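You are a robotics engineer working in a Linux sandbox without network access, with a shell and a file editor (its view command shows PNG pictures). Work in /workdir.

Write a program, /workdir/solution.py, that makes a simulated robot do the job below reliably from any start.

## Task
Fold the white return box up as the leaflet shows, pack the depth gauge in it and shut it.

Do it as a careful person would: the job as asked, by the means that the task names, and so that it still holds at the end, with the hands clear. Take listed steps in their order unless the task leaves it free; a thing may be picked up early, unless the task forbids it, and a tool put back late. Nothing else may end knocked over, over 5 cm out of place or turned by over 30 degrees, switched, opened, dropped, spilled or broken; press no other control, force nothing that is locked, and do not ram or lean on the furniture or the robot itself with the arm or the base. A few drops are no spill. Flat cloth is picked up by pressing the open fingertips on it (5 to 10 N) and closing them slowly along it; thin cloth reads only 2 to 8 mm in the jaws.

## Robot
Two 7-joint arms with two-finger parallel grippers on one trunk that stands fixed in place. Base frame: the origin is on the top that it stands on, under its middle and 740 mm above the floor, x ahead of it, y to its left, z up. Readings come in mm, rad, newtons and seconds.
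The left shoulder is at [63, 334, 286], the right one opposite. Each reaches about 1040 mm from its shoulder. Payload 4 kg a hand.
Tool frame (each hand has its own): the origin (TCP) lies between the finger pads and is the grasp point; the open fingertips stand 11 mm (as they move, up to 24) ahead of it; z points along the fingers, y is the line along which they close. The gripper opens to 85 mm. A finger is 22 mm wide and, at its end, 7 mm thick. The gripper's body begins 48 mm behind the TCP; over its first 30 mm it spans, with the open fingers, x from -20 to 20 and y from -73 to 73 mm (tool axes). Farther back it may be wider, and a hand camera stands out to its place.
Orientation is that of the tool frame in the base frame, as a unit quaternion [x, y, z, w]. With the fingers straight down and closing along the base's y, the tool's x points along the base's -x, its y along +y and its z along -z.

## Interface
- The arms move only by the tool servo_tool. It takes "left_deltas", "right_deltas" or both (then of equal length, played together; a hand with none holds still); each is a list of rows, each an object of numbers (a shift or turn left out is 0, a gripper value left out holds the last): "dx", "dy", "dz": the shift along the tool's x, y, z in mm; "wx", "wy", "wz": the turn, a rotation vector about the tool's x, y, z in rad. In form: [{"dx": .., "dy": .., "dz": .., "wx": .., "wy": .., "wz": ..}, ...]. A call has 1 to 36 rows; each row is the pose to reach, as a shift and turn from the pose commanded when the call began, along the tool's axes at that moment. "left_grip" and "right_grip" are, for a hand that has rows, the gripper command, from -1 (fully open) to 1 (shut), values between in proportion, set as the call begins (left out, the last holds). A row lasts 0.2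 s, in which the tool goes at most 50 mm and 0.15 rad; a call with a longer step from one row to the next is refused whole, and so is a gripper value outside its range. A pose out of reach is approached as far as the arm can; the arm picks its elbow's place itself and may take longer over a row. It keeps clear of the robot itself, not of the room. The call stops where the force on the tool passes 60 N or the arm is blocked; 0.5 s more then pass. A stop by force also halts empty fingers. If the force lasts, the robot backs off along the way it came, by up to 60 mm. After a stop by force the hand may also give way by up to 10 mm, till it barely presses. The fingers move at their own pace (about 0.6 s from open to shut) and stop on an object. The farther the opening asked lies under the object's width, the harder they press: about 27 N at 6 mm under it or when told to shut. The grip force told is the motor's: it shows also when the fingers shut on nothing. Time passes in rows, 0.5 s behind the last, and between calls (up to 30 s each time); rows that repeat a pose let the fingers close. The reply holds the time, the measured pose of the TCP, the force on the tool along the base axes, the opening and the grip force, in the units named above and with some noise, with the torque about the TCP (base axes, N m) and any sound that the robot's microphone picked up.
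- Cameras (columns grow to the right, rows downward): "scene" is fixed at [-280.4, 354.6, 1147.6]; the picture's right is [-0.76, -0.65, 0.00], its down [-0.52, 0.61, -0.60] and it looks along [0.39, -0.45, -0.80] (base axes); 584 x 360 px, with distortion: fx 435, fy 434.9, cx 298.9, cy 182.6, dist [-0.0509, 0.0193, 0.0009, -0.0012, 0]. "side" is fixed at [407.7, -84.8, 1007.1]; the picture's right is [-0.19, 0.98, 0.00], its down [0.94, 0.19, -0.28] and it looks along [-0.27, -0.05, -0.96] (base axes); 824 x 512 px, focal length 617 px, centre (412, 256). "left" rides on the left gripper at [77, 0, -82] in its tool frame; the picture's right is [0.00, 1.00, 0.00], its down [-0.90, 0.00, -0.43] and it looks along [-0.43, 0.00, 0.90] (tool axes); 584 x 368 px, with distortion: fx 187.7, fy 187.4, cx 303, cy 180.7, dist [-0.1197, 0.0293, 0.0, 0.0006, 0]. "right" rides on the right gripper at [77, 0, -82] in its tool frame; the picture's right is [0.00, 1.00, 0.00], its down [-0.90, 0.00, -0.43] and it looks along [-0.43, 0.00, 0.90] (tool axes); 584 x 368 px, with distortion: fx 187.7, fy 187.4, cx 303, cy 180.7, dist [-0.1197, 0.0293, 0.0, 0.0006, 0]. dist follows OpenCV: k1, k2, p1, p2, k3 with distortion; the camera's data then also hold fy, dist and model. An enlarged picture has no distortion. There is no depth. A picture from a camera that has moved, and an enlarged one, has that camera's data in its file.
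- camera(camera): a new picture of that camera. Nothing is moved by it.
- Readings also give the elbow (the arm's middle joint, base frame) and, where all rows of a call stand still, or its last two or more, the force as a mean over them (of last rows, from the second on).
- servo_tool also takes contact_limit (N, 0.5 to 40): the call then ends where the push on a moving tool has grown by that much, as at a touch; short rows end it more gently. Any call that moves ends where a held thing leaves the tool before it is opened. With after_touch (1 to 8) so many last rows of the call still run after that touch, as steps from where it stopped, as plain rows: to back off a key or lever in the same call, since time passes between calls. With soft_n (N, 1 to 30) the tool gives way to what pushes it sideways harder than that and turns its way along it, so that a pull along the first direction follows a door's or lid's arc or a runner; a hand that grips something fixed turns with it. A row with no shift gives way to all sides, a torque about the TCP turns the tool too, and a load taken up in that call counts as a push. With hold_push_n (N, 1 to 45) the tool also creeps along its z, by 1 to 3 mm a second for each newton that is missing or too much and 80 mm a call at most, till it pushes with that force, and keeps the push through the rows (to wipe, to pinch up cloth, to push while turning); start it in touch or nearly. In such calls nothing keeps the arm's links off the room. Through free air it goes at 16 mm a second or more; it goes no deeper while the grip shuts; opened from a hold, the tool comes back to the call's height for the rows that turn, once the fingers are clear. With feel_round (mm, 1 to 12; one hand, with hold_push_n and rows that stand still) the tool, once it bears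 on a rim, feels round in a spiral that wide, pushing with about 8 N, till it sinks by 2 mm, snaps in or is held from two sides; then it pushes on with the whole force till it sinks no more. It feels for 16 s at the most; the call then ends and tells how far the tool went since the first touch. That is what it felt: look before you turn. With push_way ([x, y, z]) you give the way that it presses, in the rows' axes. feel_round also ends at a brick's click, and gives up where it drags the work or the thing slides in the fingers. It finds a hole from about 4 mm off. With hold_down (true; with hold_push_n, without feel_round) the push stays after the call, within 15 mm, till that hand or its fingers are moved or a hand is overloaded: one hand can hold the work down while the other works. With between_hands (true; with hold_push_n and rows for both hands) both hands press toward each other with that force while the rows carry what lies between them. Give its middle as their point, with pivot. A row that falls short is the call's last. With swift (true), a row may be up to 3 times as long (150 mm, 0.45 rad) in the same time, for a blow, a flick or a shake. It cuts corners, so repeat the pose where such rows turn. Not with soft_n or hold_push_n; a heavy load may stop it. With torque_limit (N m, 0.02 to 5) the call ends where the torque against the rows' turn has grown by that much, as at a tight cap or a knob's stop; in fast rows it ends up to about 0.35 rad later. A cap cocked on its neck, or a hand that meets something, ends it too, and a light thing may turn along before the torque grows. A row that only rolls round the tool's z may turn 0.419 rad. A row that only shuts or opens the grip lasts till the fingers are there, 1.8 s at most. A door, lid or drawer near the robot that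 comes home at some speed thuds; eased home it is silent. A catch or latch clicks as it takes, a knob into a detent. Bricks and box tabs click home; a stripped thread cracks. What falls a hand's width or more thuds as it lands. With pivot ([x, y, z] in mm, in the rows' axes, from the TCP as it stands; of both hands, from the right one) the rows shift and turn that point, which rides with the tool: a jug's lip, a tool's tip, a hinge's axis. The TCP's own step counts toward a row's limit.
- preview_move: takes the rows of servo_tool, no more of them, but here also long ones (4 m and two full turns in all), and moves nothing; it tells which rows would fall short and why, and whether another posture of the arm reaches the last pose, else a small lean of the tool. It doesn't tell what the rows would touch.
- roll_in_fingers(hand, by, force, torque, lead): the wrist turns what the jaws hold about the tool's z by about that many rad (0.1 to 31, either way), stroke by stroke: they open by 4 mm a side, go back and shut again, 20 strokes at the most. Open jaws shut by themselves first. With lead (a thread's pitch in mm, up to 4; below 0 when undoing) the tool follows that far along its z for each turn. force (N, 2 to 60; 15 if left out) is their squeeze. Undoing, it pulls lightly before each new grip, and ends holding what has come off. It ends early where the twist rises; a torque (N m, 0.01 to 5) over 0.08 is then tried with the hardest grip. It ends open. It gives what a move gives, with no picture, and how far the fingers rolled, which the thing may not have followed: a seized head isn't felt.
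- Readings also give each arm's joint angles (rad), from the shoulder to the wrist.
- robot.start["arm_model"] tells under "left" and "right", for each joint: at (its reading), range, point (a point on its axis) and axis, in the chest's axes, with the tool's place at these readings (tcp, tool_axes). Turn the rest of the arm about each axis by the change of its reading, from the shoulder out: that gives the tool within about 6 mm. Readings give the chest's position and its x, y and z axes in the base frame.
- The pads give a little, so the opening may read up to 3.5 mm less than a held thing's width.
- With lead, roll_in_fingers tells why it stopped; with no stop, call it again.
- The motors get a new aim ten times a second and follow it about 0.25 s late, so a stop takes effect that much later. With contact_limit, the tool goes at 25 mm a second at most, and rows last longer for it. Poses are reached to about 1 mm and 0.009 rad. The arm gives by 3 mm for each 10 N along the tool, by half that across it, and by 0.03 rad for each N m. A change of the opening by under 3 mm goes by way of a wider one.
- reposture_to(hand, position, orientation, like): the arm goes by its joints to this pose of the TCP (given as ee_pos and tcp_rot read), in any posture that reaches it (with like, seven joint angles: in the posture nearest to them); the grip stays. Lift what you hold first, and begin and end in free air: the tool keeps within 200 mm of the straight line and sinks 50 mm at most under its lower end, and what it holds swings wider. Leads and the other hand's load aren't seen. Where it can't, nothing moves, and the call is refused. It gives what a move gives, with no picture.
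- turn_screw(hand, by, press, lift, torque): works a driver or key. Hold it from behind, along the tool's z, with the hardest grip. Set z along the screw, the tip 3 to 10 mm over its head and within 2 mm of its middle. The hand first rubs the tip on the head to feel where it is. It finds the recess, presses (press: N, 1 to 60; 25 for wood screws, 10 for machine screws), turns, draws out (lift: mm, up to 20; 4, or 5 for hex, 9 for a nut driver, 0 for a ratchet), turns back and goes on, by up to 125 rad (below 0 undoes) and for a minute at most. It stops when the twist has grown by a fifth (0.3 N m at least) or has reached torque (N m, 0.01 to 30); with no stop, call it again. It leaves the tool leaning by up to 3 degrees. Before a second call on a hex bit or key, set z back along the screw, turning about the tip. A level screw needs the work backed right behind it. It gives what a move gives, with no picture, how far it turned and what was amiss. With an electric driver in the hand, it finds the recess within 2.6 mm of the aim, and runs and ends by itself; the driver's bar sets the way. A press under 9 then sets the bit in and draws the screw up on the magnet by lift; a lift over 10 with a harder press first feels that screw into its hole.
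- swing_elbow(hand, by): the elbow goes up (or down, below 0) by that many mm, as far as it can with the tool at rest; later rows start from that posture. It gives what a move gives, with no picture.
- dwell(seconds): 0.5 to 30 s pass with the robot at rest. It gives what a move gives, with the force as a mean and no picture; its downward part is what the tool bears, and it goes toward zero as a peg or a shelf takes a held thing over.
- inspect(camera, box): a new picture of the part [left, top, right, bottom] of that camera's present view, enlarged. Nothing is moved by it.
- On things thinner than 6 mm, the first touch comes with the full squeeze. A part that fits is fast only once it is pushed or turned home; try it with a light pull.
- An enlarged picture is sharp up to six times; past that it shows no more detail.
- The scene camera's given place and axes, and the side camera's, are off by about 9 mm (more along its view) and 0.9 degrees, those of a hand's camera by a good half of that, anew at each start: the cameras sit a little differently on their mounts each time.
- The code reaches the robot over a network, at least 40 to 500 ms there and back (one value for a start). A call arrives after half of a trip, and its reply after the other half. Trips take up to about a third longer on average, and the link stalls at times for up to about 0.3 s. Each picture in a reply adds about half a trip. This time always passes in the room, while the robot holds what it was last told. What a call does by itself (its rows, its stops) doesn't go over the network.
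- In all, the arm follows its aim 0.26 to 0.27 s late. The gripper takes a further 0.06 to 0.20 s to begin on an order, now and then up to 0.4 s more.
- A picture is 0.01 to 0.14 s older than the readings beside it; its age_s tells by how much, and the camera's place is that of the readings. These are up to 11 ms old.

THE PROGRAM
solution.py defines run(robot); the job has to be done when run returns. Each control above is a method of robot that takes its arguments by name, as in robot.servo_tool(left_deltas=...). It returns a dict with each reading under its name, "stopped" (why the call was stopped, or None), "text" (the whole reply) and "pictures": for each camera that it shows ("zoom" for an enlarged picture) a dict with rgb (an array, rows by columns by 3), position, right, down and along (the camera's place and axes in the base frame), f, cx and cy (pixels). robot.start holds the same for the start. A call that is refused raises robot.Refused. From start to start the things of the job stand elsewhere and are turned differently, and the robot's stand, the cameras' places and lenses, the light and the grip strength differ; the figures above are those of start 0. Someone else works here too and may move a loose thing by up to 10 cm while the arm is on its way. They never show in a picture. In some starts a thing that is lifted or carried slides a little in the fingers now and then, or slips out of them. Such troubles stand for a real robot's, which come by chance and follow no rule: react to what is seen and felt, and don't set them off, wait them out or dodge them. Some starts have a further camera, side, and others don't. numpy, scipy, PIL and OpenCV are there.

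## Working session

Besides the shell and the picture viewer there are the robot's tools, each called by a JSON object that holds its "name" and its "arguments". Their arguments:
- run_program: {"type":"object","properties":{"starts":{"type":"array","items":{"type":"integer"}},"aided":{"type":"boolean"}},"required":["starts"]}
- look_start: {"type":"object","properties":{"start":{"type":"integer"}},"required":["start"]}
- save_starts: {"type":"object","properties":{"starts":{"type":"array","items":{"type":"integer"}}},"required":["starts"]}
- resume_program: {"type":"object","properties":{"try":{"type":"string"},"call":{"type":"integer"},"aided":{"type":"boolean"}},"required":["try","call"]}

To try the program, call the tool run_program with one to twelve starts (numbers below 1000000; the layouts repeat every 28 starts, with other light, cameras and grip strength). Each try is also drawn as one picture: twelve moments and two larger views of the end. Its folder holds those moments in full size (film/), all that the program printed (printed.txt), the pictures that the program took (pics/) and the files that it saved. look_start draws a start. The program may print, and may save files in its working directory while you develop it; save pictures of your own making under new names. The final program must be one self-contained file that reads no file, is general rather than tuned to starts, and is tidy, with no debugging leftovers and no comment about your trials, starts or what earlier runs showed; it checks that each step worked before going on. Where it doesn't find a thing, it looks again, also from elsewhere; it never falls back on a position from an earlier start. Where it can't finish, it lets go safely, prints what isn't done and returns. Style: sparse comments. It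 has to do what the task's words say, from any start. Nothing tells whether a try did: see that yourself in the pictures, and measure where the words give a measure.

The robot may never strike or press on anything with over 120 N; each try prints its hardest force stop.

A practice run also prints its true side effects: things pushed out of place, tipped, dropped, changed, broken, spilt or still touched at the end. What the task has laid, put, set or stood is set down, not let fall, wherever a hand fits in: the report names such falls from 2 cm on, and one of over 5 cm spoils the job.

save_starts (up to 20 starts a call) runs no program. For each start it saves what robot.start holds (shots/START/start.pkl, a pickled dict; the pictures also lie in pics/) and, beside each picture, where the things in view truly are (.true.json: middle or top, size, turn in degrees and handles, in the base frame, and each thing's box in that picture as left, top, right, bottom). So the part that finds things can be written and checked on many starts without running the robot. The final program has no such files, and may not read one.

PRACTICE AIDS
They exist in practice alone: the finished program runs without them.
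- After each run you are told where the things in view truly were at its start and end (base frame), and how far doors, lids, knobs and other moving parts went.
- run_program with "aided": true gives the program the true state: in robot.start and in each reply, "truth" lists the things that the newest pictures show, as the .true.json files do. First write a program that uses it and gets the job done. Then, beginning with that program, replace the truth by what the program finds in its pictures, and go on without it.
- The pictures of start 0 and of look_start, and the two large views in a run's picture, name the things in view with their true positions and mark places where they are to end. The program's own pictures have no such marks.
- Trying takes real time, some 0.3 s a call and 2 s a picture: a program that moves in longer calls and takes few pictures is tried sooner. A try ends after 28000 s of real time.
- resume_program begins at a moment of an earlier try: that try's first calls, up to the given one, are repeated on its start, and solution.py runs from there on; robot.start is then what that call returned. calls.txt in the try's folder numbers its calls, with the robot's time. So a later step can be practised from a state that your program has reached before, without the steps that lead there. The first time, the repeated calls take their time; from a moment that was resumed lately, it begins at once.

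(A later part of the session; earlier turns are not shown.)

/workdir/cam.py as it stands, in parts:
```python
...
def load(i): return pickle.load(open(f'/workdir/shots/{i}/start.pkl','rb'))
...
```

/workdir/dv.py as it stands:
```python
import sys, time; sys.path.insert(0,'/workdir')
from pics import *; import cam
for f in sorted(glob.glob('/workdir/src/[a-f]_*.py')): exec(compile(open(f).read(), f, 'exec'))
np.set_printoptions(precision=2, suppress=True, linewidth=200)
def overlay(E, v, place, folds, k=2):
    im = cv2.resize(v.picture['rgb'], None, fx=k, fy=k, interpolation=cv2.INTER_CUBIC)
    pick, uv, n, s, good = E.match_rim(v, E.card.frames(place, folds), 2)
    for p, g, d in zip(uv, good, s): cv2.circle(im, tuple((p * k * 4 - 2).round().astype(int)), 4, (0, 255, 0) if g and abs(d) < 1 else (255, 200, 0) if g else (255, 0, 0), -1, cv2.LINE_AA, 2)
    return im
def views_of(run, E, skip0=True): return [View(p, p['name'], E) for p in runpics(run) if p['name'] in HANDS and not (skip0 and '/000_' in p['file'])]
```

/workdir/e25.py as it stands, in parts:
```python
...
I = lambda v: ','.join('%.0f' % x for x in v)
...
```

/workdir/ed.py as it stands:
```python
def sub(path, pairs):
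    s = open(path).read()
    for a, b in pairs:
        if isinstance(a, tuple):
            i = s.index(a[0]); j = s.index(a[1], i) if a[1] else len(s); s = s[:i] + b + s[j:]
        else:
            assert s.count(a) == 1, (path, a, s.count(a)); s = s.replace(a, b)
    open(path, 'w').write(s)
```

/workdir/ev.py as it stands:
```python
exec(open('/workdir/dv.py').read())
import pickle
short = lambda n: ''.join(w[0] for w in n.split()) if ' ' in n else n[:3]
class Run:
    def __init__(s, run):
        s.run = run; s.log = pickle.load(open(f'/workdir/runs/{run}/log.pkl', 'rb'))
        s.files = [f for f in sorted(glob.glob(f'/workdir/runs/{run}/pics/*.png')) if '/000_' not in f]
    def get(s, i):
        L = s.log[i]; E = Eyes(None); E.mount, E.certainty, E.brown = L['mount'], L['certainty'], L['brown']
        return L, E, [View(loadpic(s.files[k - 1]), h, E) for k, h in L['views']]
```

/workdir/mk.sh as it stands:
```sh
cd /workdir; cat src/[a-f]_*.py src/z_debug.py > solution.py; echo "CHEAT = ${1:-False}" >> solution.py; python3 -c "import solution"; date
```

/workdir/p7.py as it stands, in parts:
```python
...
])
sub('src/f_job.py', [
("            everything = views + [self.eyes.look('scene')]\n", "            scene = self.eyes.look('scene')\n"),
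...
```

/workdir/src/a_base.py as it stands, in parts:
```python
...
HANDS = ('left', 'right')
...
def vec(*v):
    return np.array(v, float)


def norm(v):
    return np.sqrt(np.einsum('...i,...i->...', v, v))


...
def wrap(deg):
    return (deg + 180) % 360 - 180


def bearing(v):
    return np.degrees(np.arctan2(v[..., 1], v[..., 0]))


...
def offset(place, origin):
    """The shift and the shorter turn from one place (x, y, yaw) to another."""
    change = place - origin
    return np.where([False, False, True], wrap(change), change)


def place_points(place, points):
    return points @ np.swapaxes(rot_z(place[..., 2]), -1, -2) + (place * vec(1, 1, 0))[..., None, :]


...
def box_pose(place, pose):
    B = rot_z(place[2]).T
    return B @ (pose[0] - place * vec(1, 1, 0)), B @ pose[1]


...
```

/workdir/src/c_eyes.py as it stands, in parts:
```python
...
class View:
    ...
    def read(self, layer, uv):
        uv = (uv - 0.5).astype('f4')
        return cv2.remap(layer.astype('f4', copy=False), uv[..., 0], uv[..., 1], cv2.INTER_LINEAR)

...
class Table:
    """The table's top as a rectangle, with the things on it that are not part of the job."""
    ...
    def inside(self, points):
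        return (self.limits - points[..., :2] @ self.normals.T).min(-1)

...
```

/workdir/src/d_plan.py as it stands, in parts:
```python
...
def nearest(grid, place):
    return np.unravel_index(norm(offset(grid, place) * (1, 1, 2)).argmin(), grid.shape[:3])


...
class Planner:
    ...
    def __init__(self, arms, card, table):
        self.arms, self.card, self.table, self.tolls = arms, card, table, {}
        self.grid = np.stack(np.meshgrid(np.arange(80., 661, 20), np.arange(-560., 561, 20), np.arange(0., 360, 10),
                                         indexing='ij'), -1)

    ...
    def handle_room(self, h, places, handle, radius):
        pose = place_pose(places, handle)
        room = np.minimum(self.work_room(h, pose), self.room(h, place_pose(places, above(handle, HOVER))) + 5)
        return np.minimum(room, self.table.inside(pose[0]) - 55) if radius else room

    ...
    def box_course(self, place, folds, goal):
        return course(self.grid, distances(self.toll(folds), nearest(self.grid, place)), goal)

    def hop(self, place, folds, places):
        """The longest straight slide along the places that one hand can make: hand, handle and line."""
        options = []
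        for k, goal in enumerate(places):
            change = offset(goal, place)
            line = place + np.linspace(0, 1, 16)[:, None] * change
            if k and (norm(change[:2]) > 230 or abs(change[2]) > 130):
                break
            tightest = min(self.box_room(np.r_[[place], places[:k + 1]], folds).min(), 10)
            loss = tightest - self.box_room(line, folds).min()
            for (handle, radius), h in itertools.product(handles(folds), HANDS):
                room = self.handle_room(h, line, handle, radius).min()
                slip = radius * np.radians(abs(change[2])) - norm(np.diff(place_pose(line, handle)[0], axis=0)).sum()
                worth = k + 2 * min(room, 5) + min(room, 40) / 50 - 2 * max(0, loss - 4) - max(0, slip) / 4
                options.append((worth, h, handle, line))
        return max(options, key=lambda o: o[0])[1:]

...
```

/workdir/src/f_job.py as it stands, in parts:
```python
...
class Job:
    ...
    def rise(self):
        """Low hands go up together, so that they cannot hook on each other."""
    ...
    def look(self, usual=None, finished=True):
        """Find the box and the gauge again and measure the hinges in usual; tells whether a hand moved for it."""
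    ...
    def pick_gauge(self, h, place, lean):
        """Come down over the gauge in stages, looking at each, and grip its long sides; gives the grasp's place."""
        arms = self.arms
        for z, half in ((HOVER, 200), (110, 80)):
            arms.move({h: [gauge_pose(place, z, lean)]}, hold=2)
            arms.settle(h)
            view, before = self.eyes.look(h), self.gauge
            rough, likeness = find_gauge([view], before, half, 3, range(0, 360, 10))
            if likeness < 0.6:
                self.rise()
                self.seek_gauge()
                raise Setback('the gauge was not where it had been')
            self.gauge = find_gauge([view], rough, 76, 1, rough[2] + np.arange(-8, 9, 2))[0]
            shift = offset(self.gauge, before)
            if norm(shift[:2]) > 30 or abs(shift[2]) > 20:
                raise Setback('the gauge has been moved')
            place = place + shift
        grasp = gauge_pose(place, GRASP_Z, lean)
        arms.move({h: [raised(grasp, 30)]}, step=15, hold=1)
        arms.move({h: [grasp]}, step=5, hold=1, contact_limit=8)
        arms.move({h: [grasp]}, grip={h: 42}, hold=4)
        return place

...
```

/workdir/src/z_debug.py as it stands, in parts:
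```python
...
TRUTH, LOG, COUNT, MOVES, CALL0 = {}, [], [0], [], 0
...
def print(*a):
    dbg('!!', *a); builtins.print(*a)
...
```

View /tmp/t4.png

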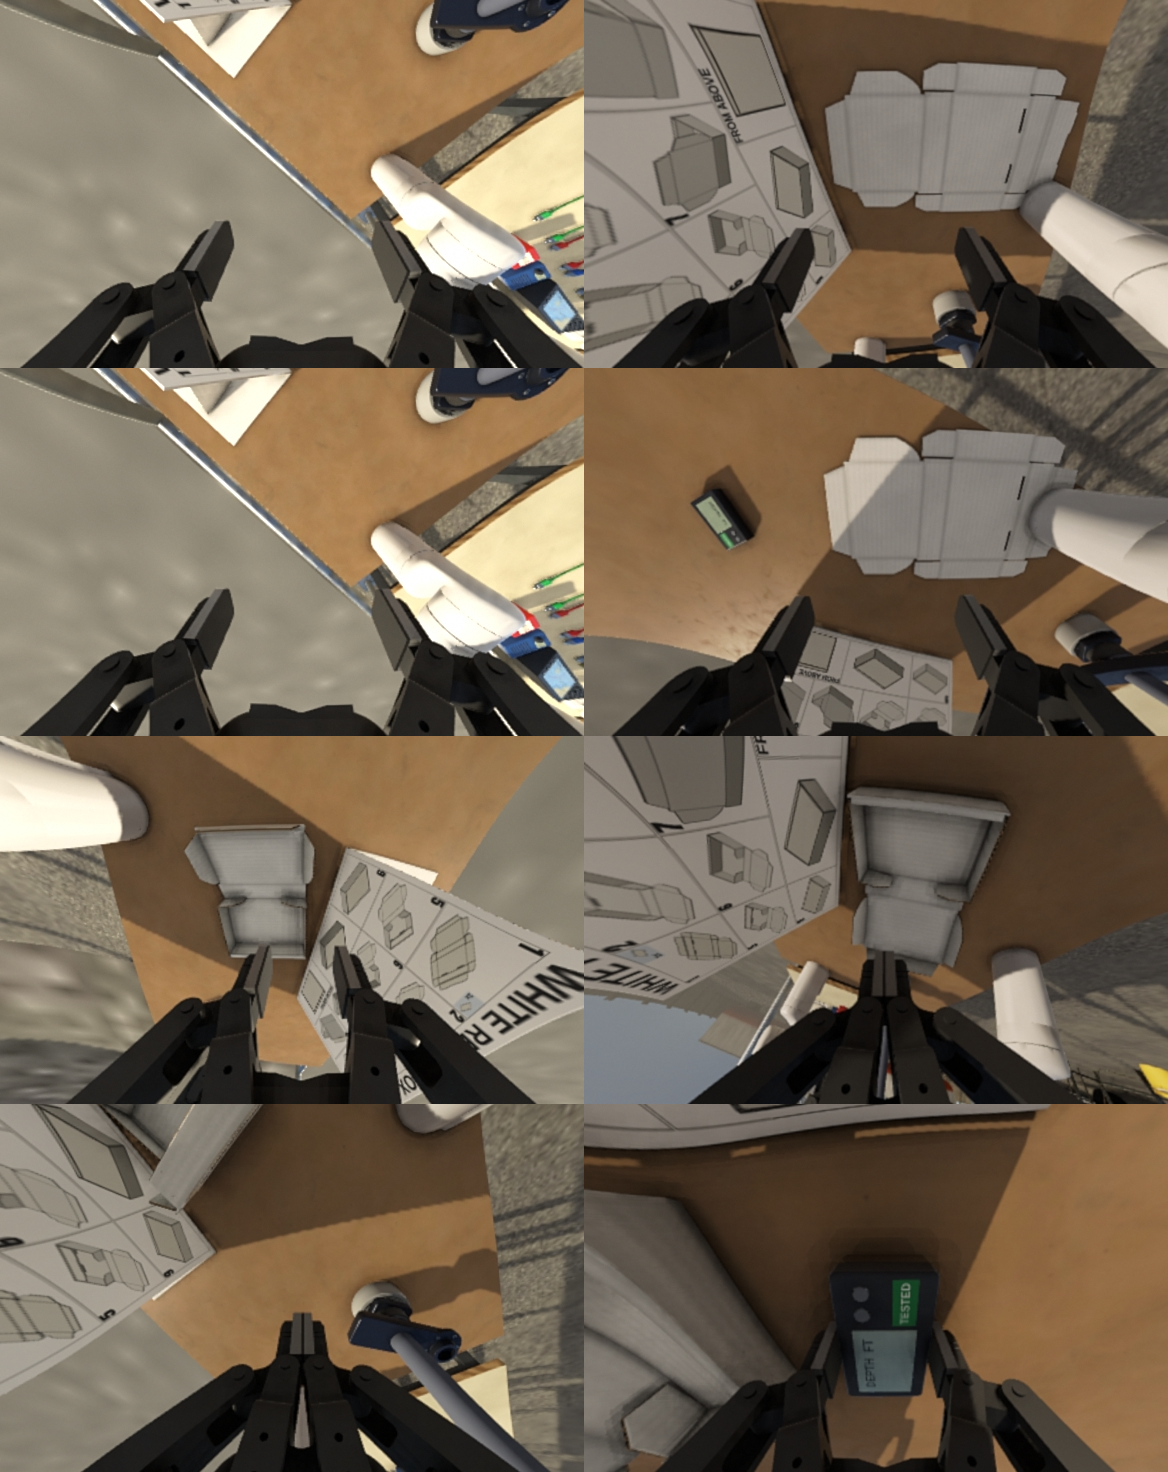

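```bash
cd /workdir; sed -i "s|sorted(glob.glob(f'/workdir/runs/{run}/pics/\*.png'))|sorted(glob.glob(f'/workdir/runs/{run}/pics/*.png'), key=lambda f: int(f.split('/')[-1].split('_')[0]))|" ev.py; cat > t5.py <<'EOF'
exec(open('/workdir/ev.py').read())
from scipy.spatial.transform import Rotation as Ro
rows = []
for d in sorted(glob.glob('runs/07[4-9]_*') + glob.glob('runs/08*_*')):
    if len(sys.argv) > 1 and not d.split('/')[1][:3] >= sys.argv[1]: continue
    try: M = pickle.load(open(d + '/moves.pkl', 'rb')); LOG = pickle.load(open(d + '/log.pkl', 'rb')); st = pickle.load(open(sorted(glob.glob(d + '/state_*.pkl'))[0], 'rb'))
    except Exception: continue
    T = Table.__new__(Table); T.__dict__ = st['table']; n = 0
    for a, b in zip(M, M[1:]):
        if a['by'][-1] == 'press' and b['by'][-1] == 'slide':
            n += 1
            if '123' in d and n > 5: continue
            h = min(HANDS, key=lambda h: a[h + '_ee_pos'][2])
            A = [L for L in LOG if L['time'] < a['time']][-1]; B = [L for L in LOG if L['time'] > b['time'] and L['ok']]
            if not B: continue
            B = B[0]
            pose = lambda m: (vec(*m[h + '_ee_pos']), Ro.from_quat(m[h + '_tcp_rot']).as_matrix())
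            la, lb = box_pose(A['place'], pose(a)), box_pose(B['place'], pose(b))
            turn = wrap(bearing(pose(b)[1][:, 0]) - bearing(pose(a)[1][:, 0]))
            got = wrap(B['place'][2] - A['place'][2])
            com = T.inside(place_points(B['place'], vec((0, 45, 0))))[0]
            rows.append((round(abs(la[0][0]) / 101) * 101, int(round(la[0][1], -1)), round(bearing(la[1][:, 0]) / 90) % 2 * 90, abs(turn), got * np.sign(turn), norm(pose(b)[0] - pose(a)[0]), norm((la[0] - lb[0])[:2]), b[h + '_contact_force'][2], b[h + '_ee_pos'][2], com, d[5:], 'STOP' if b.get('stopped') else ''))
import collections
G = collections.defaultdict(list)
for r in rows: G[(r[0], round(r[1] / 78), r[2])].append(r)
for k, g in sorted(G.items()):
    bad = [r for r in g if r[3] - r[4] > 9 or r[6] > 15 or r[-1]]
    print(k, 'n', len(g), 'bad', len(bad), 'median got/turn %.2f' % np.median([r[4] / r[3] for r in g if r[3] > 8] or [0]), 'min com %.0f' % min(r[9] for r in g))
    for r in bad: print('     turn %.0f got %.0f dist %.0f slip %.0f Fz %.0f z %.0f com %.0f %s %s' % r[3:])
EOF
python3 t5.py
```

```text
(0, -2, 90) n 21 bad 13 median got/turn 0.65 min com 92
     turn 85 got 39 dist 198 slip 55 Fz 12 z 13 com 313 075_start7 
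     turn 56 got 38 dist 139 slip 35 Fz 7 z 12 com 348 075_start8 
     turn 42 got 15 dist 200 slip 94 Fz 6 z 11 com 192 076_start22 
     turn 43 got 29 dist 73 slip 22 Fz 10 z 12 com 96 076_start22 
     turn 74 got 32 dist 164 slip 56 Fz 15 z 13 com 305 076_start7 
     turn 28 got 21 dist 80 slip 18 Fz 8 z 10 com 312 076_start8 
     turn 90 got 57 dist 245 slip 52 Fz 11 z 13 com 225 077_start42 
     turn 92 got 38 dist 87 slip 38 Fz 10 z 12 com 202 077_start49 
     turn 68 got 50 dist 118 slip 38 Fz 12 z 12 com 123 078_start29 
     turn 32 got 23 dist 134 slip 24 Fz 11 z 13 com 159 078_start31 
     turn 42 got 25 dist 202 slip 44 Fz 11 z 11 com 161 078_start50 
     turn 47 got 30 dist 79 slip 17 Fz 8 z 10 com 108 078_start50 
     turn 90 got 59 dist 240 slip 52 Fz 13 z 13 com 206 079_start70 
(0, 0, 0) n 49 bad 39 median got/turn 0.41 min com 94
     turn 18 got 6 dist 48 slip 14 Fz 13 z 13 com 154 074_start13 
     turn 14 got 5 dist 43 slip 9 Fz 12 z 12 com 213 074_start16 
     turn 52 got 13 dist 192 slip 45 Fz 8 z 11 com 151 074_start19 
     turn 18 got 8 dist 54 slip 12 Fz 13 z 13 com 148 074_start25 
     turn 17 got 7 dist 209 slip 51 Fz 17 z 12 com 146 074_start5 
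     turn 36 got 15 dist 187 slip 41 Fz 12 z 13 com 141 074_start9 
     turn 13 got 4 dist 47 slip 9 Fz 11 z 13 com 178 075_start17 
     turn 17 got 12 dist 206 slip 48 Fz 11 z 13 com 134 075_start20 
     turn 19 got 8 dist 55 slip 14 Fz 14 z 12 com 149 075_start25 
     turn 20 got 7 dist 102 slip 19 Fz 13 z 13 com 95 075_start3 
     turn 74 got 24 dist 204 slip 58 Fz 13 z 13 com 281 075_start8 
     turn 23 got 13 dist 180 slip 33 Fz 13 z 11 com 176 076_start0 
     turn 79 got 35 dist 202 slip 57 Fz 12 z 10 com 97 076_start12 
     turn 17 got 12 dist 224 slip 60 Fz 18 z 12 com 121 076_start20 
     turn 18 got 8 dist 54 slip 14 Fz 14 z 13 com 149 076_start25 
     turn 74 got 25 dist 204 slip 60 Fz 9 z 13 com 277 076_start8 
     turn 29 got 13 dist 123 slip 20 Fz 11 z 11 com 157 077_start38 
     turn 2 got 2 dist 63 slip 11 Fz 2 z 13 com 179 077_start46 STOP
     turn 38 got 16 dist 179 slip 29 Fz 17 z 13 com 157 077_start47 
     turn 27 got 11 dist 81 slip 25 Fz 16 z 12 com 176 077_start51 
     turn 33 got 11 dist 224 slip 49 Fz 11 z 10 com 136 077_start52 
     turn 14 got 6 dist 90 slip 21 Fz 12 z 12 com 150 077_start54 
     turn 18 got 8 dist 52 slip 14 Fz 13 z 12 com 150 078_start25 
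     turn 14 got 3 dist 26 slip 10 Fz 12 z 11 com 147 078_start31 
     turn 2 got 1 dist 50 slip 6 Fz 2 z 13 com 186 078_start46 STOP
     turn 18 got 7 dist 56 slip 15 Fz 14 z 13 com 149 078_start53 
     turn 23 got 14 dist 179 slip 24 Fz 11 z 10 com 174 079_start56 
     turn 74 got 30 dist 211 slip 48 Fz 11 z 13 com 305 079_start64 
     turn 29 got 13 dist 128 slip 18 Fz 10 z 10 com 133 079_start66 
     turn 40 got 16 dist 128 slip 43 Fz 13 z 12 com 185 079_start68 
     turn 15 got 5 dist 42 slip 15 Fz 14 z 12 com 174 079_start68 
     turn 27 got 12 dist 81 slip 21 Fz 14 z 12 com 174 081_start135 
     turn 28 got 17 dist 201 slip 57 Fz 8 z 10 com 123 081_start76 
     turn 11 got 5 dist 79 slip 27 Fz 13 z 12 com 162 081_start78 
     turn 13 got 7 dist 111 slip 22 Fz 15 z 13 com 147 081_start79 
     turn 37 got 20 dist 222 slip 30 Fz 16 z 11 com 147 081_start80 
     turn 56 got 17 dist 143 slip 41 Fz 16 z 13 com 135 081_start80 
     turn 18 got 7 dist 54 slip 15 Fz 14 z 13 com 150 081_start81 
     turn 15 got 6 dist 74 slip 23 Fz 14 z 12 com 161 081_start82 
(0, 0, 90) n 2 bad 2 median got/turn 0.23 min com 126
     turn 7 got -3 dist 216 slip 73 Fz 11 z 12 com 158 075_start3 
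     turn 56 got 13 dist 171 slip 60 Fz 17 z 13 com 126 076_start22 
(0, 2, 0) n 20 bad 18 median got/turn 0.48 min com 70
     turn 57 got 27 dist 188 slip 64 Fz 11 z 11 com 98 074_start1 
     turn 124 got 57 dist 261 slip 82 Fz 8 z 11 com 153 074_start11 
     turn 57 got 18 dist 140 slip 39 Fz 19 z 12 com 97 074_start11 
     turn 26 got 13 dist 93 slip 21 Fz 9 z 10 com 142 074_start2 
     turn 124 got 57 dist 260 slip 80 Fz 8 z 11 com 149 075_start11 
     turn 46 got 17 dist 125 slip 32 Fz 16 z 12 com 106 075_start11 
     turn 45 got 24 dist 145 slip 43 Fz 13 z 11 com 70 075_start9 
     turn 76 got 38 dist 223 slip 54 Fz 15 z 11 com 151 076_start16 
     turn 59 got 33 dist 199 slip 48 Fz 7 z 11 com 104 077_start29 
     turn 123 got 60 dist 261 slip 57 Fz 10 z 9 com 126 078_start39 
     turn 35 got 23 dist 158 slip 24 Fz 9 z 11 com 152 079_start61 
     turn 122 got 58 dist 250 slip 66 Fz 11 z 10 com 223 079_start63 
     turn 17 got 8 dist 43 slip 10 Fz 10 z 11 com 147 079_start65 
     turn 123 got 56 dist 242 slip 61 Fz 7 z 9 com 130 081_start123 
     turn 38 got 16 dist 136 slip 37 Fz 15 z 13 com 87 081_start123 
     turn 14 got 3 dist 18 slip 8 Fz 16 z 12 com 87 081_start123 
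     turn 11 got 0 dist 9 slip 8 Fz 19 z 12 com 86 081_start123 
     turn 51 got 27 dist 150 slip 35 Fz 8 z 10 com 108 081_start77 
(0, 2, 90) n 1 bad 1 median got/turn 0.48 min com 95
     turn 36 got 17 dist 104 slip 28 Fz 16 z 13 com 95 074_start13 
(0, 3, 90) n 6 bad 4 median got/turn 0.59 min com 78
     turn 30 got 18 dist 97 slip 24 Fz 11 z 13 com 78 074_start1 
     turn 43 got 24 dist 94 slip 25 Fz 14 z 12 com 131 078_start39 
     turn 10 got 5 dist 12 slip 3 Fz 4 z 14 com 138 078_start39 STOP
     turn 73 got 45 dist 148 slip 40 Fz 12 z 12 com 238 079_start63 
(101, 0, 0) n 80 bad 43 median got/turn 0.71 min com 64
     turn 111 got 54 dist 68 slip 37 Fz 11 z 12 com 186 074_start1 
     turn 76 got 53 dist 88 slip 15 Fz 10 z 11 com 176 074_start11 
     turn 71 got 35 dist 98 slip 38 Fz 12 z 12 com 140 074_start13 
     turn 39 got 24 dist 95 slip 34 Fz 12 z 12 com 112 074_start19 
     turn 77 got 47 dist 237 slip 49 Fz 9 z 10 com 211 074_start2 
     turn 80 got 54 dist 320 slip 84 Fz 20 z 12 com 185 074_start2 
     turn 87 got 66 dist 298 slip 69 Fz 13 z 12 com 187 074_start20 
     turn 78 got 59 dist 95 slip 13 Fz 12 z 10 com 189 075_start11 
     turn 89 got 52 dist 135 slip 37 Fz 18 z 12 com 165 075_start27 
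     turn 112 got 57 dist 227 slip 59 Fz 12 z 13 com 297 075_start7 
     turn 26 got 15 dist 64 slip 21 Fz 12 z 13 com 281 075_start7 
     turn 30 got 18 dist 66 slip 21 Fz 16 z 12 com 253 075_start7 
     turn 33 got 9 dist 151 slip 35 Fz 14 z 12 com 248 075_start8 
     turn 120 got 53 dist 90 slip 38 Fz 13 z 13 com 257 075_start8 
     turn 86 got 55 dist 191 slip 46 Fz 11 z 11 com 175 075_start9 
     turn 71 got 35 dist 75 slip 26 Fz 11 z 11 com 134 075_start9 
     turn 54 got 32 dist 70 slip 19 Fz 15 z 13 com 64 076_start12 
     turn 67 got 40 dist 53 slip 21 Fz 16 z 12 com 151 076_start16 
     turn 111 got 58 dist 235 slip 66 Fz 10 z 13 com 287 076_start7 
     turn 52 got 27 dist 99 slip 34 Fz 17 z 12 com 269 076_start7 
     turn 32 got 8 dist 152 slip 37 Fz 12 z 12 com 250 076_start8 
     turn 119 got 58 dist 118 slip 38 Fz 13 z 13 com 243 076_start8 
     turn 61 got 32 dist 65 slip 20 Fz 14 z 13 com 268 076_start8 
     turn 33 got 27 dist 170 slip 20 Fz 3 z 12 com 135 076_start9 STOP
     turn 111 got 52 dist 108 slip 46 Fz 15 z 12 com 209 077_start29 
     turn 47 got 41 dist 263 slip 27 Fz 7 z 11 com 187 077_start30 
     turn 83 got 62 dist 279 slip 54 Fz 9 z 13 com 186 077_start33 
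     turn 63 got 36 dist 75 slip 21 Fz 17 z 12 com 218 077_start42 
     turn 54 got 36 dist 130 slip 39 Fz 14 z 13 com 116 077_start49 
     turn 111 got 44 dist 105 slip 52 Fz 13 z 12 com 229 078_start29 
     turn 66 got 57 dist 143 slip 27 Fz 8 z 9 com 218 078_start39 
     turn 88 got 53 dist 76 slip 24 Fz 19 z 12 com 197 078_start49 
     turn 23 got 13 dist 66 slip 13 Fz 14 z 13 com 159 078_start51 
     turn 27 got 25 dist 236 slip 16 Fz 10 z 11 com 203 079_start58 
     turn 73 got 58 dist 254 slip 42 Fz 12 z 12 com 185 079_start61 
     turn 38 got 35 dist 115 slip 16 Fz 15 z 13 com 279 079_start63 
     turn 33 got 19 dist 152 slip 31 Fz 14 z 13 com 256 079_start64 
     turn 104 got 68 dist 79 slip 21 Fz 15 z 12 com 335 079_start64 
     turn 36 got 26 dist 108 slip 21 Fz 14 z 13 com 318 079_start64 
     turn 86 got 68 dist 102 slip 17 Fz 12 z 11 com 167 079_start65 
     turn 20 got 17 dist 40 slip 5 Fz 4 z 14 com 225 081_start77 STOP
     turn 81 got 40 dist 71 slip 25 Fz 5 z 10 com 189 081_start77 
     turn 37 got 17 dist 51 slip 16 Fz 12 z 13 com 200 081_start78 
```

```bash
cd /workdir; cat e28.py | head -30; cat src/a_base.py | sed -n 125,330p
```

```text
"""python3 e28.py RUN STEP: feasible places of a step"""
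exec(open('/workdir/e25.py').read().split('class Done')[0])
steps = leaflet()[k:]
for s in steps: s.adapt(job)
toll = P.toll(steps[0].before); places = P.grid[toll < 7]; room, ch = P.step_room(places, steps[0], -15)
print([(t, int((room > t).sum())) for t in (0, 5, 10, 15, 20)])
for i in np.argsort(-room)[:25]: print(I(places[i]), steps[0].choices[ch[i]][0][0], ch[i], '%.0f' % room[i], end=' | ')

UPPER_ARM, FOREARM, WRIST = 420.8, 314.3, 309.5
HAND_BALLS = vec((0, 0, 5, 20), (0, 42, -45, 30), (0, -42, -45, 30), (0, 0, -100, 45), (77, 0, -90, 33),
                 (-55, 0, -115, 28), (0, 0, -170, 45), (0, 0, -240, 45), (0, 0, -WRIST, 52))
ELBOW_PLAY = vec(*[0] * 9, 5, 12, 20, 25, 20, 12, 5, 0)
FOOT, MAST = 47, 22
FOOT_HEIGHTS = vec(110, 340, 340)


class Arms:
    def __init__(self, robot):
        self.robot = robot
        self.state = robot.start
        chest = vec(*robot.start['chest position'])
        self.shoulder = {}
        for h in HANDS:
            points = robot.start['arm_model'][h]['point']
            self.shoulder[h] = chest + vec(*points[0][:2], points[1][2])
        self.feet = vec((0, 0), *(s[:2] for s in self.shoulder.values()))
        self.aim = {h: self.pose(h) for h in HANDS}
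        self.opening = {h: 85 for h in HANDS}
        self.barred = {h: [] for h in HANDS}
        self.heard = ''

    def note(self, reply):
        if 'left_ee_pos' in reply:
            self.state = reply
        return reply

    def pose(self, h):
        return vec(*self.state[h + '_ee_pos']), Rotation.from_quat(self.state[h + '_tcp_rot']).as_matrix()

    def force(self, h):
        return vec(*self.state.get(h + '_mean force', self.state[h + '_contact_force']))

    def gap(self, h):
        return self.state[h + '_opening']

    def deltas(self, h, poses):
        p0, R0 = self.aim[h]
        return [dict(zip(('dx', 'dy', 'dz', 'wx', 'wy', 'wz'), map(float, (*R0.T @ (p - p0), *rot_log(R0.T @ R)))))
                for p, R in poses]

    def move(self, paths, step=45, turn=0.14, hold=0, grip=None, laden=False, **options):
        """Play the hands' lists of poses together; raises Setback where they are stopped or fall short."""
        count = max(map(len, paths.values()))
        paths = {h: [self.aim[h]] + p + p[-1:] * (count - len(p)) for h, p in paths.items()}
        rows = {h: [] for h in paths}
        for i in range(count):
            legs = {h: (p[i + 1][0] - p[i][0], rot_log(p[i][1].T @ p[i + 1][1])) for h, p in paths.items()}
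            n = int(np.ceil(max(max(norm(d) / step, norm(w) / turn, 1e-3) for d, w in legs.values())))
            for h, (d, w) in legs.items():
                rows[h] += [(paths[h][i][0] + d * k / n, paths[h][i][1] @ rot(w * k / n)) for k in range(1, n + 1)]
        for h in rows:
            rows[h] += rows[h][-1:] * hold
        self.opening.update(grip or {})
        total = len(next(iter(rows.values())))
        for part in np.array_split(np.arange(total), -(-total // 36)):
            args = dict(options)
            for h in rows:
                args[h + '_deltas'] = self.deltas(h, [rows[h][k] for k in part])
                args[h + '_grip'] = float(np.clip(1 - self.opening[h] / 42.5, -1, 1))
            reply = self.note(self.robot.servo_tool(**args))
            self.heard += reply.get('heard') or ''
            self.aim.update({h: rows[h][part[-1]] for h in rows})
            if reply['stopped'] or 'out of reach' in reply['text']:
                wanted, rest = dict(self.aim), re.search(r'row (\d+).*left the tool', reply['stopped'] or '')
                self.settle(*HANDS)
                for h in re.findall(r'(left|right) hand out of reach', reply['text']):
                    self.bar(h, self.aim[h])
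                if laden or not rest:
                    raise Setback(reply['stopped'] or 'a pose was out of reach')
                # Card that slips from between the fingers ends a call too, and relaxes both arms.
                rest = {h: rows[h][part[0] + int(rest[1]):] or rows[h][-1:] for h in rows}
                return self.move({h: rest.get(h, [wanted[h]]) for h in HANDS}, step, turn, 2, **options)

    def bar(self, h, pose):
        self.barred[h].append(self.balls(h, *pose)[0][:9, :2])

    def settle(self, *hands):
        """In free air, take the measured pose as the commanded one."""
        for h in hands:
            self.aim[h] = self.pose(h)

    def balls(self, h, p, R):
        """Spheres (centres, radii) that cover the hand and the arm, with the elbow up."""
        hand = p[..., None, :] + HAND_BALLS[:, :3] @ np.swapaxes(R, -1, -2)
        S, wrist = self.shoulder[h], hand[..., -1, :]
        span = np.clip(norm(wrist - S), 150, 730)[..., None]
        u = unit(wrist - S)
        along = (UPPER_ARM ** 2 - FOREARM ** 2 + span ** 2) / (2 * span)
        up = unit(vec(0, 0, 1) - u * u[..., 2:])
        elbow = S + u * along + up * np.sqrt(np.maximum(UPPER_ARM ** 2 - along ** 2, 0))
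        links = [a + (b - a) * t for a, b in ((wrist, elbow), (elbow, S)) for t in (.25, .5, .75, 1)]
        return np.concatenate([hand, np.stack(links, -2)], -2), np.r_[HAND_BALLS[:, 3], [50] * 8]

    def drift(self, h):
        return self.balls(h, *self.pose(h))[0][12] - self.state[h + '_elbow']

    def twisted(self, h):
        """Whether the arm has left its plain posture, for which all reaches are worked out."""
        joints = self.state[h + '_joint angles']
        return norm(self.drift(h)) > 140 or abs(joints[2]) > 1.5 or abs(joints[4]) > 2.3

    def lift_elbow(self, h):
        """The elbow drifts aside as the arm works; put it back on top."""
        drift = self.drift(h)
        if norm(drift) > 45 and drift[2] > 2:
            with suppress(self.robot.Refused):
                self.note(self.robot.swing_elbow(hand=h, by=float(drift[2] + 3)))
            self.settle(h)

    def roll(self, h, p, R):
        """The camera's heading round the tool, counted from the way the arm reaches out."""
        x, z = R[..., 0], R[..., 2]
        level = x - (z - vec(0, 0, 1)) * x[..., 2:] / (z[..., 2:] - 1)
        return wrap(bearing(level) - bearing(p - z * WRIST - self.shoulder[h]))

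    def ease(self, h, p, R, centres, radii):
        """How far (about mm) a pose is from the arm's limits and the robot's own feet."""
        wrist, elbow = centres[..., 8, :], centres[..., 12, :]
        span = norm(wrist - self.shoulder[h])
        bend = np.degrees(np.arccos(np.clip(np.sum(unit(wrist - elbow) * R[..., 2], -1), -1, 1)))
        beside = norm(centres[..., :13, None, :2] - self.feet) - [0, *(25 * (g != h) for g in HANDS)]
        feet = np.maximum(beside - FOOT, centres[..., :13, None, 2] - FOOT_HEIGHTS).min(-1)
        pillars = np.minimum(feet, beside[..., 0] - MAST) - radii[:13] - 8
        roll = abs(self.roll(h, p, R))
        return np.min([span - 252, 710 - span, 2.5 * (113 - bend), 1.5 * (172 - roll), pillars.min(-1)], 0)

    def apart(self, poses, skip=0):
        """The clearance between the two arms; skip leaves out so many spheres of both hands."""
        (a, ra), (b, rb) = (self.balls(h, *poses[h]) for h in HANDS)
        gaps = norm(a[..., :, None, :] - b[..., None, :, :]) - (ra + ELBOW_PLAY)[:, None] - rb - ELBOW_PLAY
        gaps[..., :skip, :skip] = 1e3
        return gaps.min((-1, -2))

    def swing(self, h, start, goal, count, bulge=0):
        """Poses along an arc round the shoulder that never rolls the wrist through its stop."""
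        S, ends = self.shoulder[h], []
        for p, R in (start, goal):
            lean = np.cross(vec(0, 0, -1), R[:, 2])
            lean = unit(lean) * np.arcsin(min(1, norm(lean)))
            heading = bearing(rot(-lean) @ R[:, 0])
            out = bearing(p - R[:, 2] * WRIST - S)
            ends.append(vec(norm((p - S)[:2]), bearing(p - S), p[2], *lean[:2], out + wrap(heading - out)))
        poses = []
        for t in np.linspace(0, 1, count + 1)[1:]:
            r, a, z, lx, ly, heading = ends[0] + (ends[1] - ends[0]) * t
            spot = S[:2] + (r + bulge * np.sin(np.pi * t)) * vec(*cs(a))
            poses.append((vec(*spot, z), rot(vec(lx, ly, 0)) @ tool(heading)))
        return poses

    def straighten(self, h, pose):
        """Take the pose in the plain posture with the elbow up."""
        side = -OUTWARD[h]
        out, roll = np.radians(bearing(pose[0] - self.shoulder[h])), np.radians(self.roll(h, *pose))
        try:
            self.note(self.robot.reposture_to(hand=h, position=pose[0].tolist(),
                                              like=[side * out, .2, 0, 1.5, 0, 1.4, side * roll],
                                              orientation=Rotation.from_matrix(pose[1]).as_quat().tolist()))
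        except self.robot.Refused:
            self.move({h: self.swing(h, self.aim[h], pose, 8)}, hold=2)
        self.settle(h)
```

```bash
cd /workdir; cat > p8.py <<'EOF'
from ed import sub
sub('src/d_plan.py', [
("        self.arms, self.card, self.table, self.tolls = arms, card, table, {}\n",
 "        self.arms, self.card, self.table, self.tolls = arms, card, table, {}\n        self.slipped = []  # spots at which a hand has just failed to take the box along\n"),
("                options.append((worth, h, handle, line))\n",
 "                worth -= 6 * sum(norm(handle[0] - spot) < 1 for spot in self.slipped)\n                options.append((worth, h, handle, line))\n"),
])
sub('src/f_job.py', [
("""            self.rise()
        self.look()

    def arrange""", """            self.rise()
        self.look()
        followed = norm(offset(self.place, line[0])) > 0.45 * norm(change)
        self.planner.slipped = [] if followed else self.planner.slipped + [handle[0]]

    def arrange"""),
])
EOF
python3 p8.py; cat > t6.py <<'EOF'
import sys; sys.argv = ['x', '081_start123', '0']
exec(open('/workdir/e25.py').read().split('class Done')[0])
goal = nearest(P.grid, vec(320, -320, 140))
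for place in (vec(240,-339,-57), vec(183,-377,-113), vec(202,-439,-128), vec(212,-441,-136), vec(221, -447, -139)):
    P.slipped = []
    places = P.box_course(place, {}, goal); print(place, [I(p) for p in places])
    for k in range(4):
        h, handle, line = P.hop(place, {}, places); print('  ', h, handle[0], line[-1], 'room %.0f' % P.handle_room(h, line, handle, 1).min()); P.slipped.append(handle[0])
EOF
python3 t6.py
```

```text
[ 240. -339.  -57.] ['260,-320,290', '260,-320,280', '260,-320,270', '260,-320,260', '260,-340,250', '280,-320,240', '280,-320,230', '280,-320,220', '280,-320,210', '280,-320,200', '280,-320,190', '280,-320,180', '280,-320,170', '280,-320,160', '300,-320,150', '320,-320,140']
   right [  0.  157.   13.6] [ 280. -320. -180.] room 15
   right [  0.  157.   13.6] [ 280. -320. -180.] room 15
   right [  0.  157.   13.6] [ 280. -320. -180.] room 15
   right [  0.  157.   13.6] [ 280. -320. -180.] room 15
[ 183. -377. -113.] ['200,-400,240', '220,-420,230', '240,-440,220', '240,-440,210', '240,-440,200', '240,-420,190', '260,-400,180', '260,-380,170', '280,-360,160', '300,-340,150', '320,-320,140']
   right [  0.  157.   13.6] [ 240. -440. -150.] room 13
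   right [  0.  229.   13.6] [ 240. -440. -140.] room 34
   right [  0.  157.   13.6] [ 240. -440. -150.] room 13
   left [-101.     0.    13.6] [ 200. -400. -120.] room 4
[ 202. -439. -128.] ['220,-440,220', '240,-440,210', '240,-440,200', '240,-420,190', '240,-400,180', '260,-380,170', '280,-360,160', '300,-340,150', '320,-320,140']
   right [  0.  229.   13.6] [ 220. -440. -140.] room 19
   right [  0.  157.   13.6] [ 220. -440. -140.] room 26
   right [  0.  229.   13.6] [ 220. -440. -140.] room 19
   right [  0.  157.   13.6] [ 220. -440. -140.] room 26
[ 212. -441. -136.] ['240,-440,210', '240,-440,200', '240,-420,190', '240,-400,180', '260,-380,170', '280,-360,160', '300,-340,150', '320,-320,140']
   right [  0.  157.   13.6] [ 240. -440. -150.] room 13
   right [  0.  157.   13.6] [ 240. -440. -150.] room 13
   right [  0.  157.   13.6] [ 240. -440. -150.] room 13
   right [  0.  157.   13.6] [ 240. -440. -150.] room 13
[ 221. -447. -139.] ['240,-440,210', '240,-440,200', '240,-420,190', '240,-400,180', '260,-380,170', '280,-360,160', '300,-340,150', '320,-320,140']
   right [  0.  157.   13.6] [ 240. -440. -150.] room 13
   right [  0.  157.   13.6] [ 240. -440. -150.] room 13
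   right [  0.  157.   13.6] [ 240. -440. -150.] room 13
   right [-101.     0.    13.6] [ 320. -320. -220.] room -7
```

```bash
cd /workdir; sed -i 's/worth -= 6 \* sum(norm(handle\[0\] - spot) < 1 for spot in self.slipped)/worth -= 8 * min(3, sum(norm(handle[0] - spot) < 1 for spot in self.slipped))/' src/d_plan.py; python3 t6.py | tail -5; bash mk.sh
```

```text
[ 221. -447. -139.] ['240,-440,210', '240,-440,200', '240,-420,190', '240,-400,180', '260,-380,170', '280,-360,160', '300,-340,150', '320,-320,140']
   right [  0.  157.   13.6] [ 240. -440. -150.] room 13
   right [  0.  157.   13.6] [ 240. -440. -150.] room 13
   right [-101.     0.    13.6] [ 320. -320. -220.] room -7
   right [  0.  157.   13.6] [ 240. -440. -150.] room 13
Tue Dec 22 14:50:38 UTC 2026
```

{"name": "run_program", "arguments": {"starts": [140,141,142,144,145,147,148,149,150,151,152,155]}}

```text
start 140: the program ran to its end; ended at 1068 s after 481 calls; force stops 1, the hardest at 60 N; side effects: none; picture: runs/082_start140/film.png
truly, at the start (base frame, mm): white return box middle [188.0, -146.0, 2.0], turned 67.0 degrees; depth gauge middle [163.0, 56.0, 10.0], turned -146.0 degrees; white return box inside top [186.0, -145.0, 3.0], turned 67.0 degrees; white return box right front ear middle [303.0, -86.0, 2.0], turned to -0.0 degrees (shut 90.0, open 0.0); white return box right side middle [228.0, -53.0, 2.0], turned to 0.0 degrees (shut 90.0, open 0.0); white return box inner wall middle [304.0, -196.0, 2.0], turned to 0.0 degrees (shut 90.0, open 0.0); white return box wall top middle [284.0, -187.0, 2.0], turned to -0.0 degrees (shut 90.0, open 0.0); white return box front wall middle [263.0, -178.0, 2.0], turned to -0.0 degrees (shut 90.0, open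 0.0); white return box right back ear middle [154.0, -22.0, 2.0], turned to 0.0 degrees (shut 90.0, open 0.0); white return box back wall middle [113.0, -114.0, 2.0], turned to -0.0 degrees (shut 90.0, open 0.0); white return box left front ear middle [224.0, -271.0, 2.0], turned to -0.0 degrees (shut 90.0, open 0.0); white return box right lid wing middle [77.0, 1.0, 2.0], turned to 0.0 degrees (shut 90.0, open 0.0); white return box left side middle [148.0, -239.0, 2.0], turned to 0.0 degrees (shut 90.0, open 0.0); white return box lid middle [43.0, -84.0, 2.0], turned to -0.0 degrees (shut 90.0, open 0.0); white return box left back ear middle [74.0, -207.0, 2.0], turned to 0.0 degrees (shut 90.0, open 0.0)
truly, at the end (base frame, mm): white return box middle [294.0, 9.0, 2.0], turned -12.0 degrees; depth gauge middle [288.0, 3.0, 13.0], turned 168.0 degrees; white return box inside top [295.0, 10.0, 3.0], turned -12.0 degrees; white return box lid middle [295.0, 13.0, 39.0], turned to 90.7 degrees (shut 90.0, open 0.0); white return box wall top middle [283.0, -49.0, 41.0], turned to 84.7 degrees (shut 90.0, open 0.0); white return box back wall middle [307.0, 69.0, 21.0], turned to 90.6 degrees (shut 90.0, open 0.0); white return box lid flap middle [284.0, -42.0, 23.0], turned to 89.7 degrees (shut 90.0, open 0.0); white return box inner wall middle [283.0, -45.0, 22.0], turned to 94.2 degrees (shut 90.0, open 0.0); white return box left lid wing middle [219.0, 27.0, 25.0], turned to 86.9 degrees (shut 90.0, open 0.0); white return box right lid wing middle [371.0, -5.0, 25.0], turned to 86.9 degrees (shut 90.0, open 0.0); white return box front wall middle [282.0, -52.0, 21.0], turned to 89.2 degrees (shut 90.0, open 0.0); white return box left back ear middle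 [248.0, 78.0, 21.0], turned to 90.0 degrees (shut 90.0, open 0.0); white return box right back ear middle [365.0, 54.0, 21.0], turned to 90.0 degrees (shut 90.0, open 0.0); white return box left side middle [214.0, 25.0, 21.0], turned to 89.0 degrees (shut 90.0, open 0.0); white return box right side middle [375.0, -8.0, 21.0], turned to 89.0 degrees (shut 90.0, open 0.0); white return box left front ear middle [226.0, -37.0, 21.0], turned to 89.5 degrees (shut 90.0, open 0.0)
truly, parts that move: white return box right front ear turns from 90 (shut) to 0 (open) degrees: -0 at the start, -44.2 to 150.3 on the way, 89.5 at the end; white return box right side turns from 90 (shut) to 0 (open) degrees: 0 at the start, 0 to 151.2 on the way, 89 at the end; white return box inner wall turns from 90 (shut) to 0 (open) degrees: 0 at the start, 0 to 105.4 on the way, 94.2 at the end; white return box wall top turns from 90 (shut) to 0 (open) degrees: -0 at the start, -0.1 to 138.8 on the way, 84.7 at the end; white return box front wall turns from 90 (shut) to 0 (open) degrees: -0 at the start, -0.1 to 90.8 on the way, 89.2 at the end; white return box right back ear turns from 90 (shut) to 0 (open) degrees: 0 at the start, -44.2 to 151.1 on the way, 90 at the end; white return box back wall turns from 90 (shut) to 0 (open) degrees: -0 at the start, -0.2 to 90.7 on the way, 90.6 at the end; white return box left front ear turns from 90 (shut) to 0 (open) degrees: -0 at the start, -53.8 to 147.4 on the way, 89.5 at the end
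left side: stopped in row 3 (left hand): the force on the tool passed its limit at 60 N (the readings are from after the stop); the commanded pose is now the measured one
right ears: stopped in row 2 (left hand): the arm was blocked (arm near the robot's body); the commanded pose is now the measured one
The box is folded, packed and shut.

start 141: the program ran to its end; ended at 973 s after 452 calls; force stops 0; side effects: none; picture: runs/082_start141/film.png
truly, at the start (base frame, mm): white return box middle [190.0, -22.0, 2.0], turned 69.0 degrees; depth gauge middle [229.0, 151.0, 10.0], turned -1.0 degrees; white return box inside top [189.0, -22.0, 3.0], turned 69.0 degrees; white return box inner wall middle [308.0, -68.0, 2.0], turned to 0.0 degrees (shut 90.0, open 0.0); white return box wall top middle [287.0, -60.0, 2.0], turned to -0.0 degrees (shut 90.0, open 0.0); white return box front wall middle [266.0, -52.0, 2.0], turned to -0.0 degrees (shut 90.0, open 0.0); white return box left front ear middle [230.0, -146.0, 2.0], turned to -0.0 degrees (shut 90.0, open 0.0); white return box right front ear middle [304.0, 42.0, 2.0], turned to -0.0 degrees (shut 90.0, open 0.0); white return box left side middle [153.0, -116.0, 2.0], turned to 0.0 degrees (shut 90.0, open 0.0); white return box right side middle [227.0, 72.0, 2.0], turned to 0.0 degrees (shut 90.0, open 0.0)
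truly, at the end (base frame, mm): white return box middle [295.0, -14.0, 2.0], turned -159.0 degrees; depth gauge middle [297.0, -10.0, 13.0], turned 21.0 degrees; white return box inside top [295.0, -15.0, 3.0], turned -159.0 degrees; white return box lid middle [296.0, -18.0, 40.0], turned to 90.4 degrees (shut 90.0, open 0.0); white return box wall top middle [273.0, 41.0, 41.0], turned to 83.6 degrees (shut 90.0, open 0.0); white return box lid flap middle [276.0, 34.0, 23.0], turned to 89.9 degrees (shut 90.0, open 0.0); white return box back wall middle [317.0, -71.0, 21.0], turned to 90.5 degrees (shut 90.0, open 0.0); white return box inner wall middle [275.0, 37.0, 22.0], turned to 95.2 degrees (shut 90.0, open 0.0); white return box right lid wing middle [223.0, -44.0, 25.0], turned to 87.0 degrees (shut 90.0, open 0.0); white return box front wall middle [272.0, 44.0, 21.0], turned to 89.2 degrees (shut 90.0, open 0.0); white return box left lid wing middle [368.0, 12.0, 25.0], turned to 86.9 degrees (shut 90.0, open 0.0); white return box right back ear middle [260.0, -89.0, 21.0], turned to 89.9 degrees (shut 90.0, open 0.0); white return box right side middle [218.0, -43.0, 21.0], turned to 89.4 degrees (shut 90.0, open 0.0); white return box left back ear middle [371.0, -47.0, 21.0], turned to 89.9 degrees (shut 90.0, open 0.0); white return box left side middle [371.0, 16.0, 21.0], turned to 89.0 degrees (shut 90.0, open 0.0); white return box left front ear middle [327.0, 62.0, 21.0], turned to 89.5 degrees (shut 90.0, open 0.0)
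truly, parts that move: white return box inner wall turns from 90 (shut) to 0 (open) degrees: 0 at the start, 0 to 107.8 on the way, 95.2 at the end; white return box wall top turns from 90 (shut) to 0 (open) degrees: -0 at the start, -0 to 138.9 on the way, 83.6 at the end; white return box front wall turns from 90 (shut) to 0 (open) degrees: -0 at the start, -0.1 to 90.7 on the way, 89.2 at the end; white return box left front ear turns from 90 (shut) to 0 (open) degrees: -0 at the start, -51.2 to 147.8 on the way, 89.5 at the end; white return box right front ear turns from 90 (shut) to 0 (open) degrees: -0 at the start, -71.7 to 148.1 on the way, 89.5 at the end; white return box left side turns from 90 (shut) to 0 (open) degrees: 0 at the start, 0 to 153 on the way, 89 at the end; white return box right side turns from 90 (shut) to 0 (open) degrees: 0 at the start, 0 to 158.8 on the way, 89.4 at the end; white return box right back ear turns from 90 (shut) to 0 (open) degrees: 0 at the start, -71.7 to 150.2 on the way, 89.9 at the end
The box is folded, packed and shut.

start 142: the program ran to its end; ended at 977 s after 452 calls; force stops 0; side effects: none; picture: runs/082_start142/film.png
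truly, at the start (base frame, mm): white return box middle [101.0, -92.0, 2.0], turned 57.0 degrees; depth gauge middle [252.0, 84.0, 10.0], turned -45.0 degrees; white return box inside top [100.0, -91.0, 3.0], turned 57.0 degrees
truly, at the end (base frame, mm): white return box middle [357.0, 143.0, 2.0], turned -159.0 degrees; depth gauge middle [356.0, 144.0, 13.0], turned 20.0 degrees; white return box inside top [357.0, 141.0, 3.0], turned -159.0 degrees; white return box lid middle [358.0, 139.0, 40.0], turned to 89.9 degrees (shut 90.0, open 0.0); white return box wall top middle [336.0, 198.0, 41.0], turned to 82.5 degrees (shut 90.0, open 0.0); white return box lid flap middle [338.0, 191.0, 24.0], turned to 90.4 degrees (shut 90.0, open 0.0); white return box back wall middle [378.0, 85.0, 21.0], turned to 90.6 degrees (shut 90.0, open 0.0); white return box inner wall middle [337.0, 194.0, 22.0], turned to 96.3 degrees (shut 90.0, open 0.0); white return box left lid wing middle [430.0, 168.0, 26.0], turned to 86.9 degrees (shut 90.0, open 0.0); white return box right lid wing middle [285.0, 113.0, 26.0], turned to 87.1 degrees (shut 90.0, open 0.0); white return box front wall middle [335.0, 201.0, 21.0], turned to 89.3 degrees (shut 90.0, open 0.0); white return box left back ear middle [433.0, 109.0, 21.0], turned to 90.0 degrees (shut 90.0, open 0.0); white return box right side middle [280.0, 114.0, 21.0], turned to 89.5 degrees (shut 90.0, open 0.0); white return box left side middle [433.0, 172.0, 21.0], turned to 88.9 degrees (shut 90.0, open 0.0); white return box left front ear middle [390.0, 218.0, 21.0], turned to 89.5 degrees (shut 90.0, open 0.0); white return box right front ear middle [282.0, 177.0, 21.0], turned to 89.5 degrees (shut 90.0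, open 0.0)
truly, parts that move: white return box inner wall turns from 90 (shut) to 0 (open) degrees: 0 at the start, -0.6 to 106.6 on the way, 96.3 at the end; white return box wall top turns from 90 (shut) to 0 (open) degrees: -0 at the start, -0 to 139 on the way, 82.5 at the end; white return box front wall turns from 90 (shut) to 0 (open) degrees: -0 at the start, -0.1 to 90.8 on the way, 89.3 at the end; white return box left front ear turns from 90 (shut) to 0 (open) degrees: -0 at the start, -54.7 to 146.6 on the way, 89.5 at the end; white return box right front ear turns from 90 (shut) to 0 (open) degrees: -0 at the start, -26.4 to 149.7 on the way, 89.5 at the end; white return box right side turns from 90 (shut) to 0 (open) degrees: 0 at the start, -0.1 to 146 on the way, 89.5 at the end; white return box right back ear turns from 90 (shut) to 0 (open) degrees: 0 at the start, -26.3 to 152.4 on the way, 90 at the end; white return box right lid wing turns from 90 (shut) to 0 (open) degrees: 0 at the start, 0 to 108.9 on the way, 87.1 at the end
depth gauge: the gauge is not in the fingers
The box is folded, packed and shut.

start 144: the program ran to its end; ended at 1031 s after 437 calls; force stops 0; side effects: none; picture: runs/082_start144/film.png
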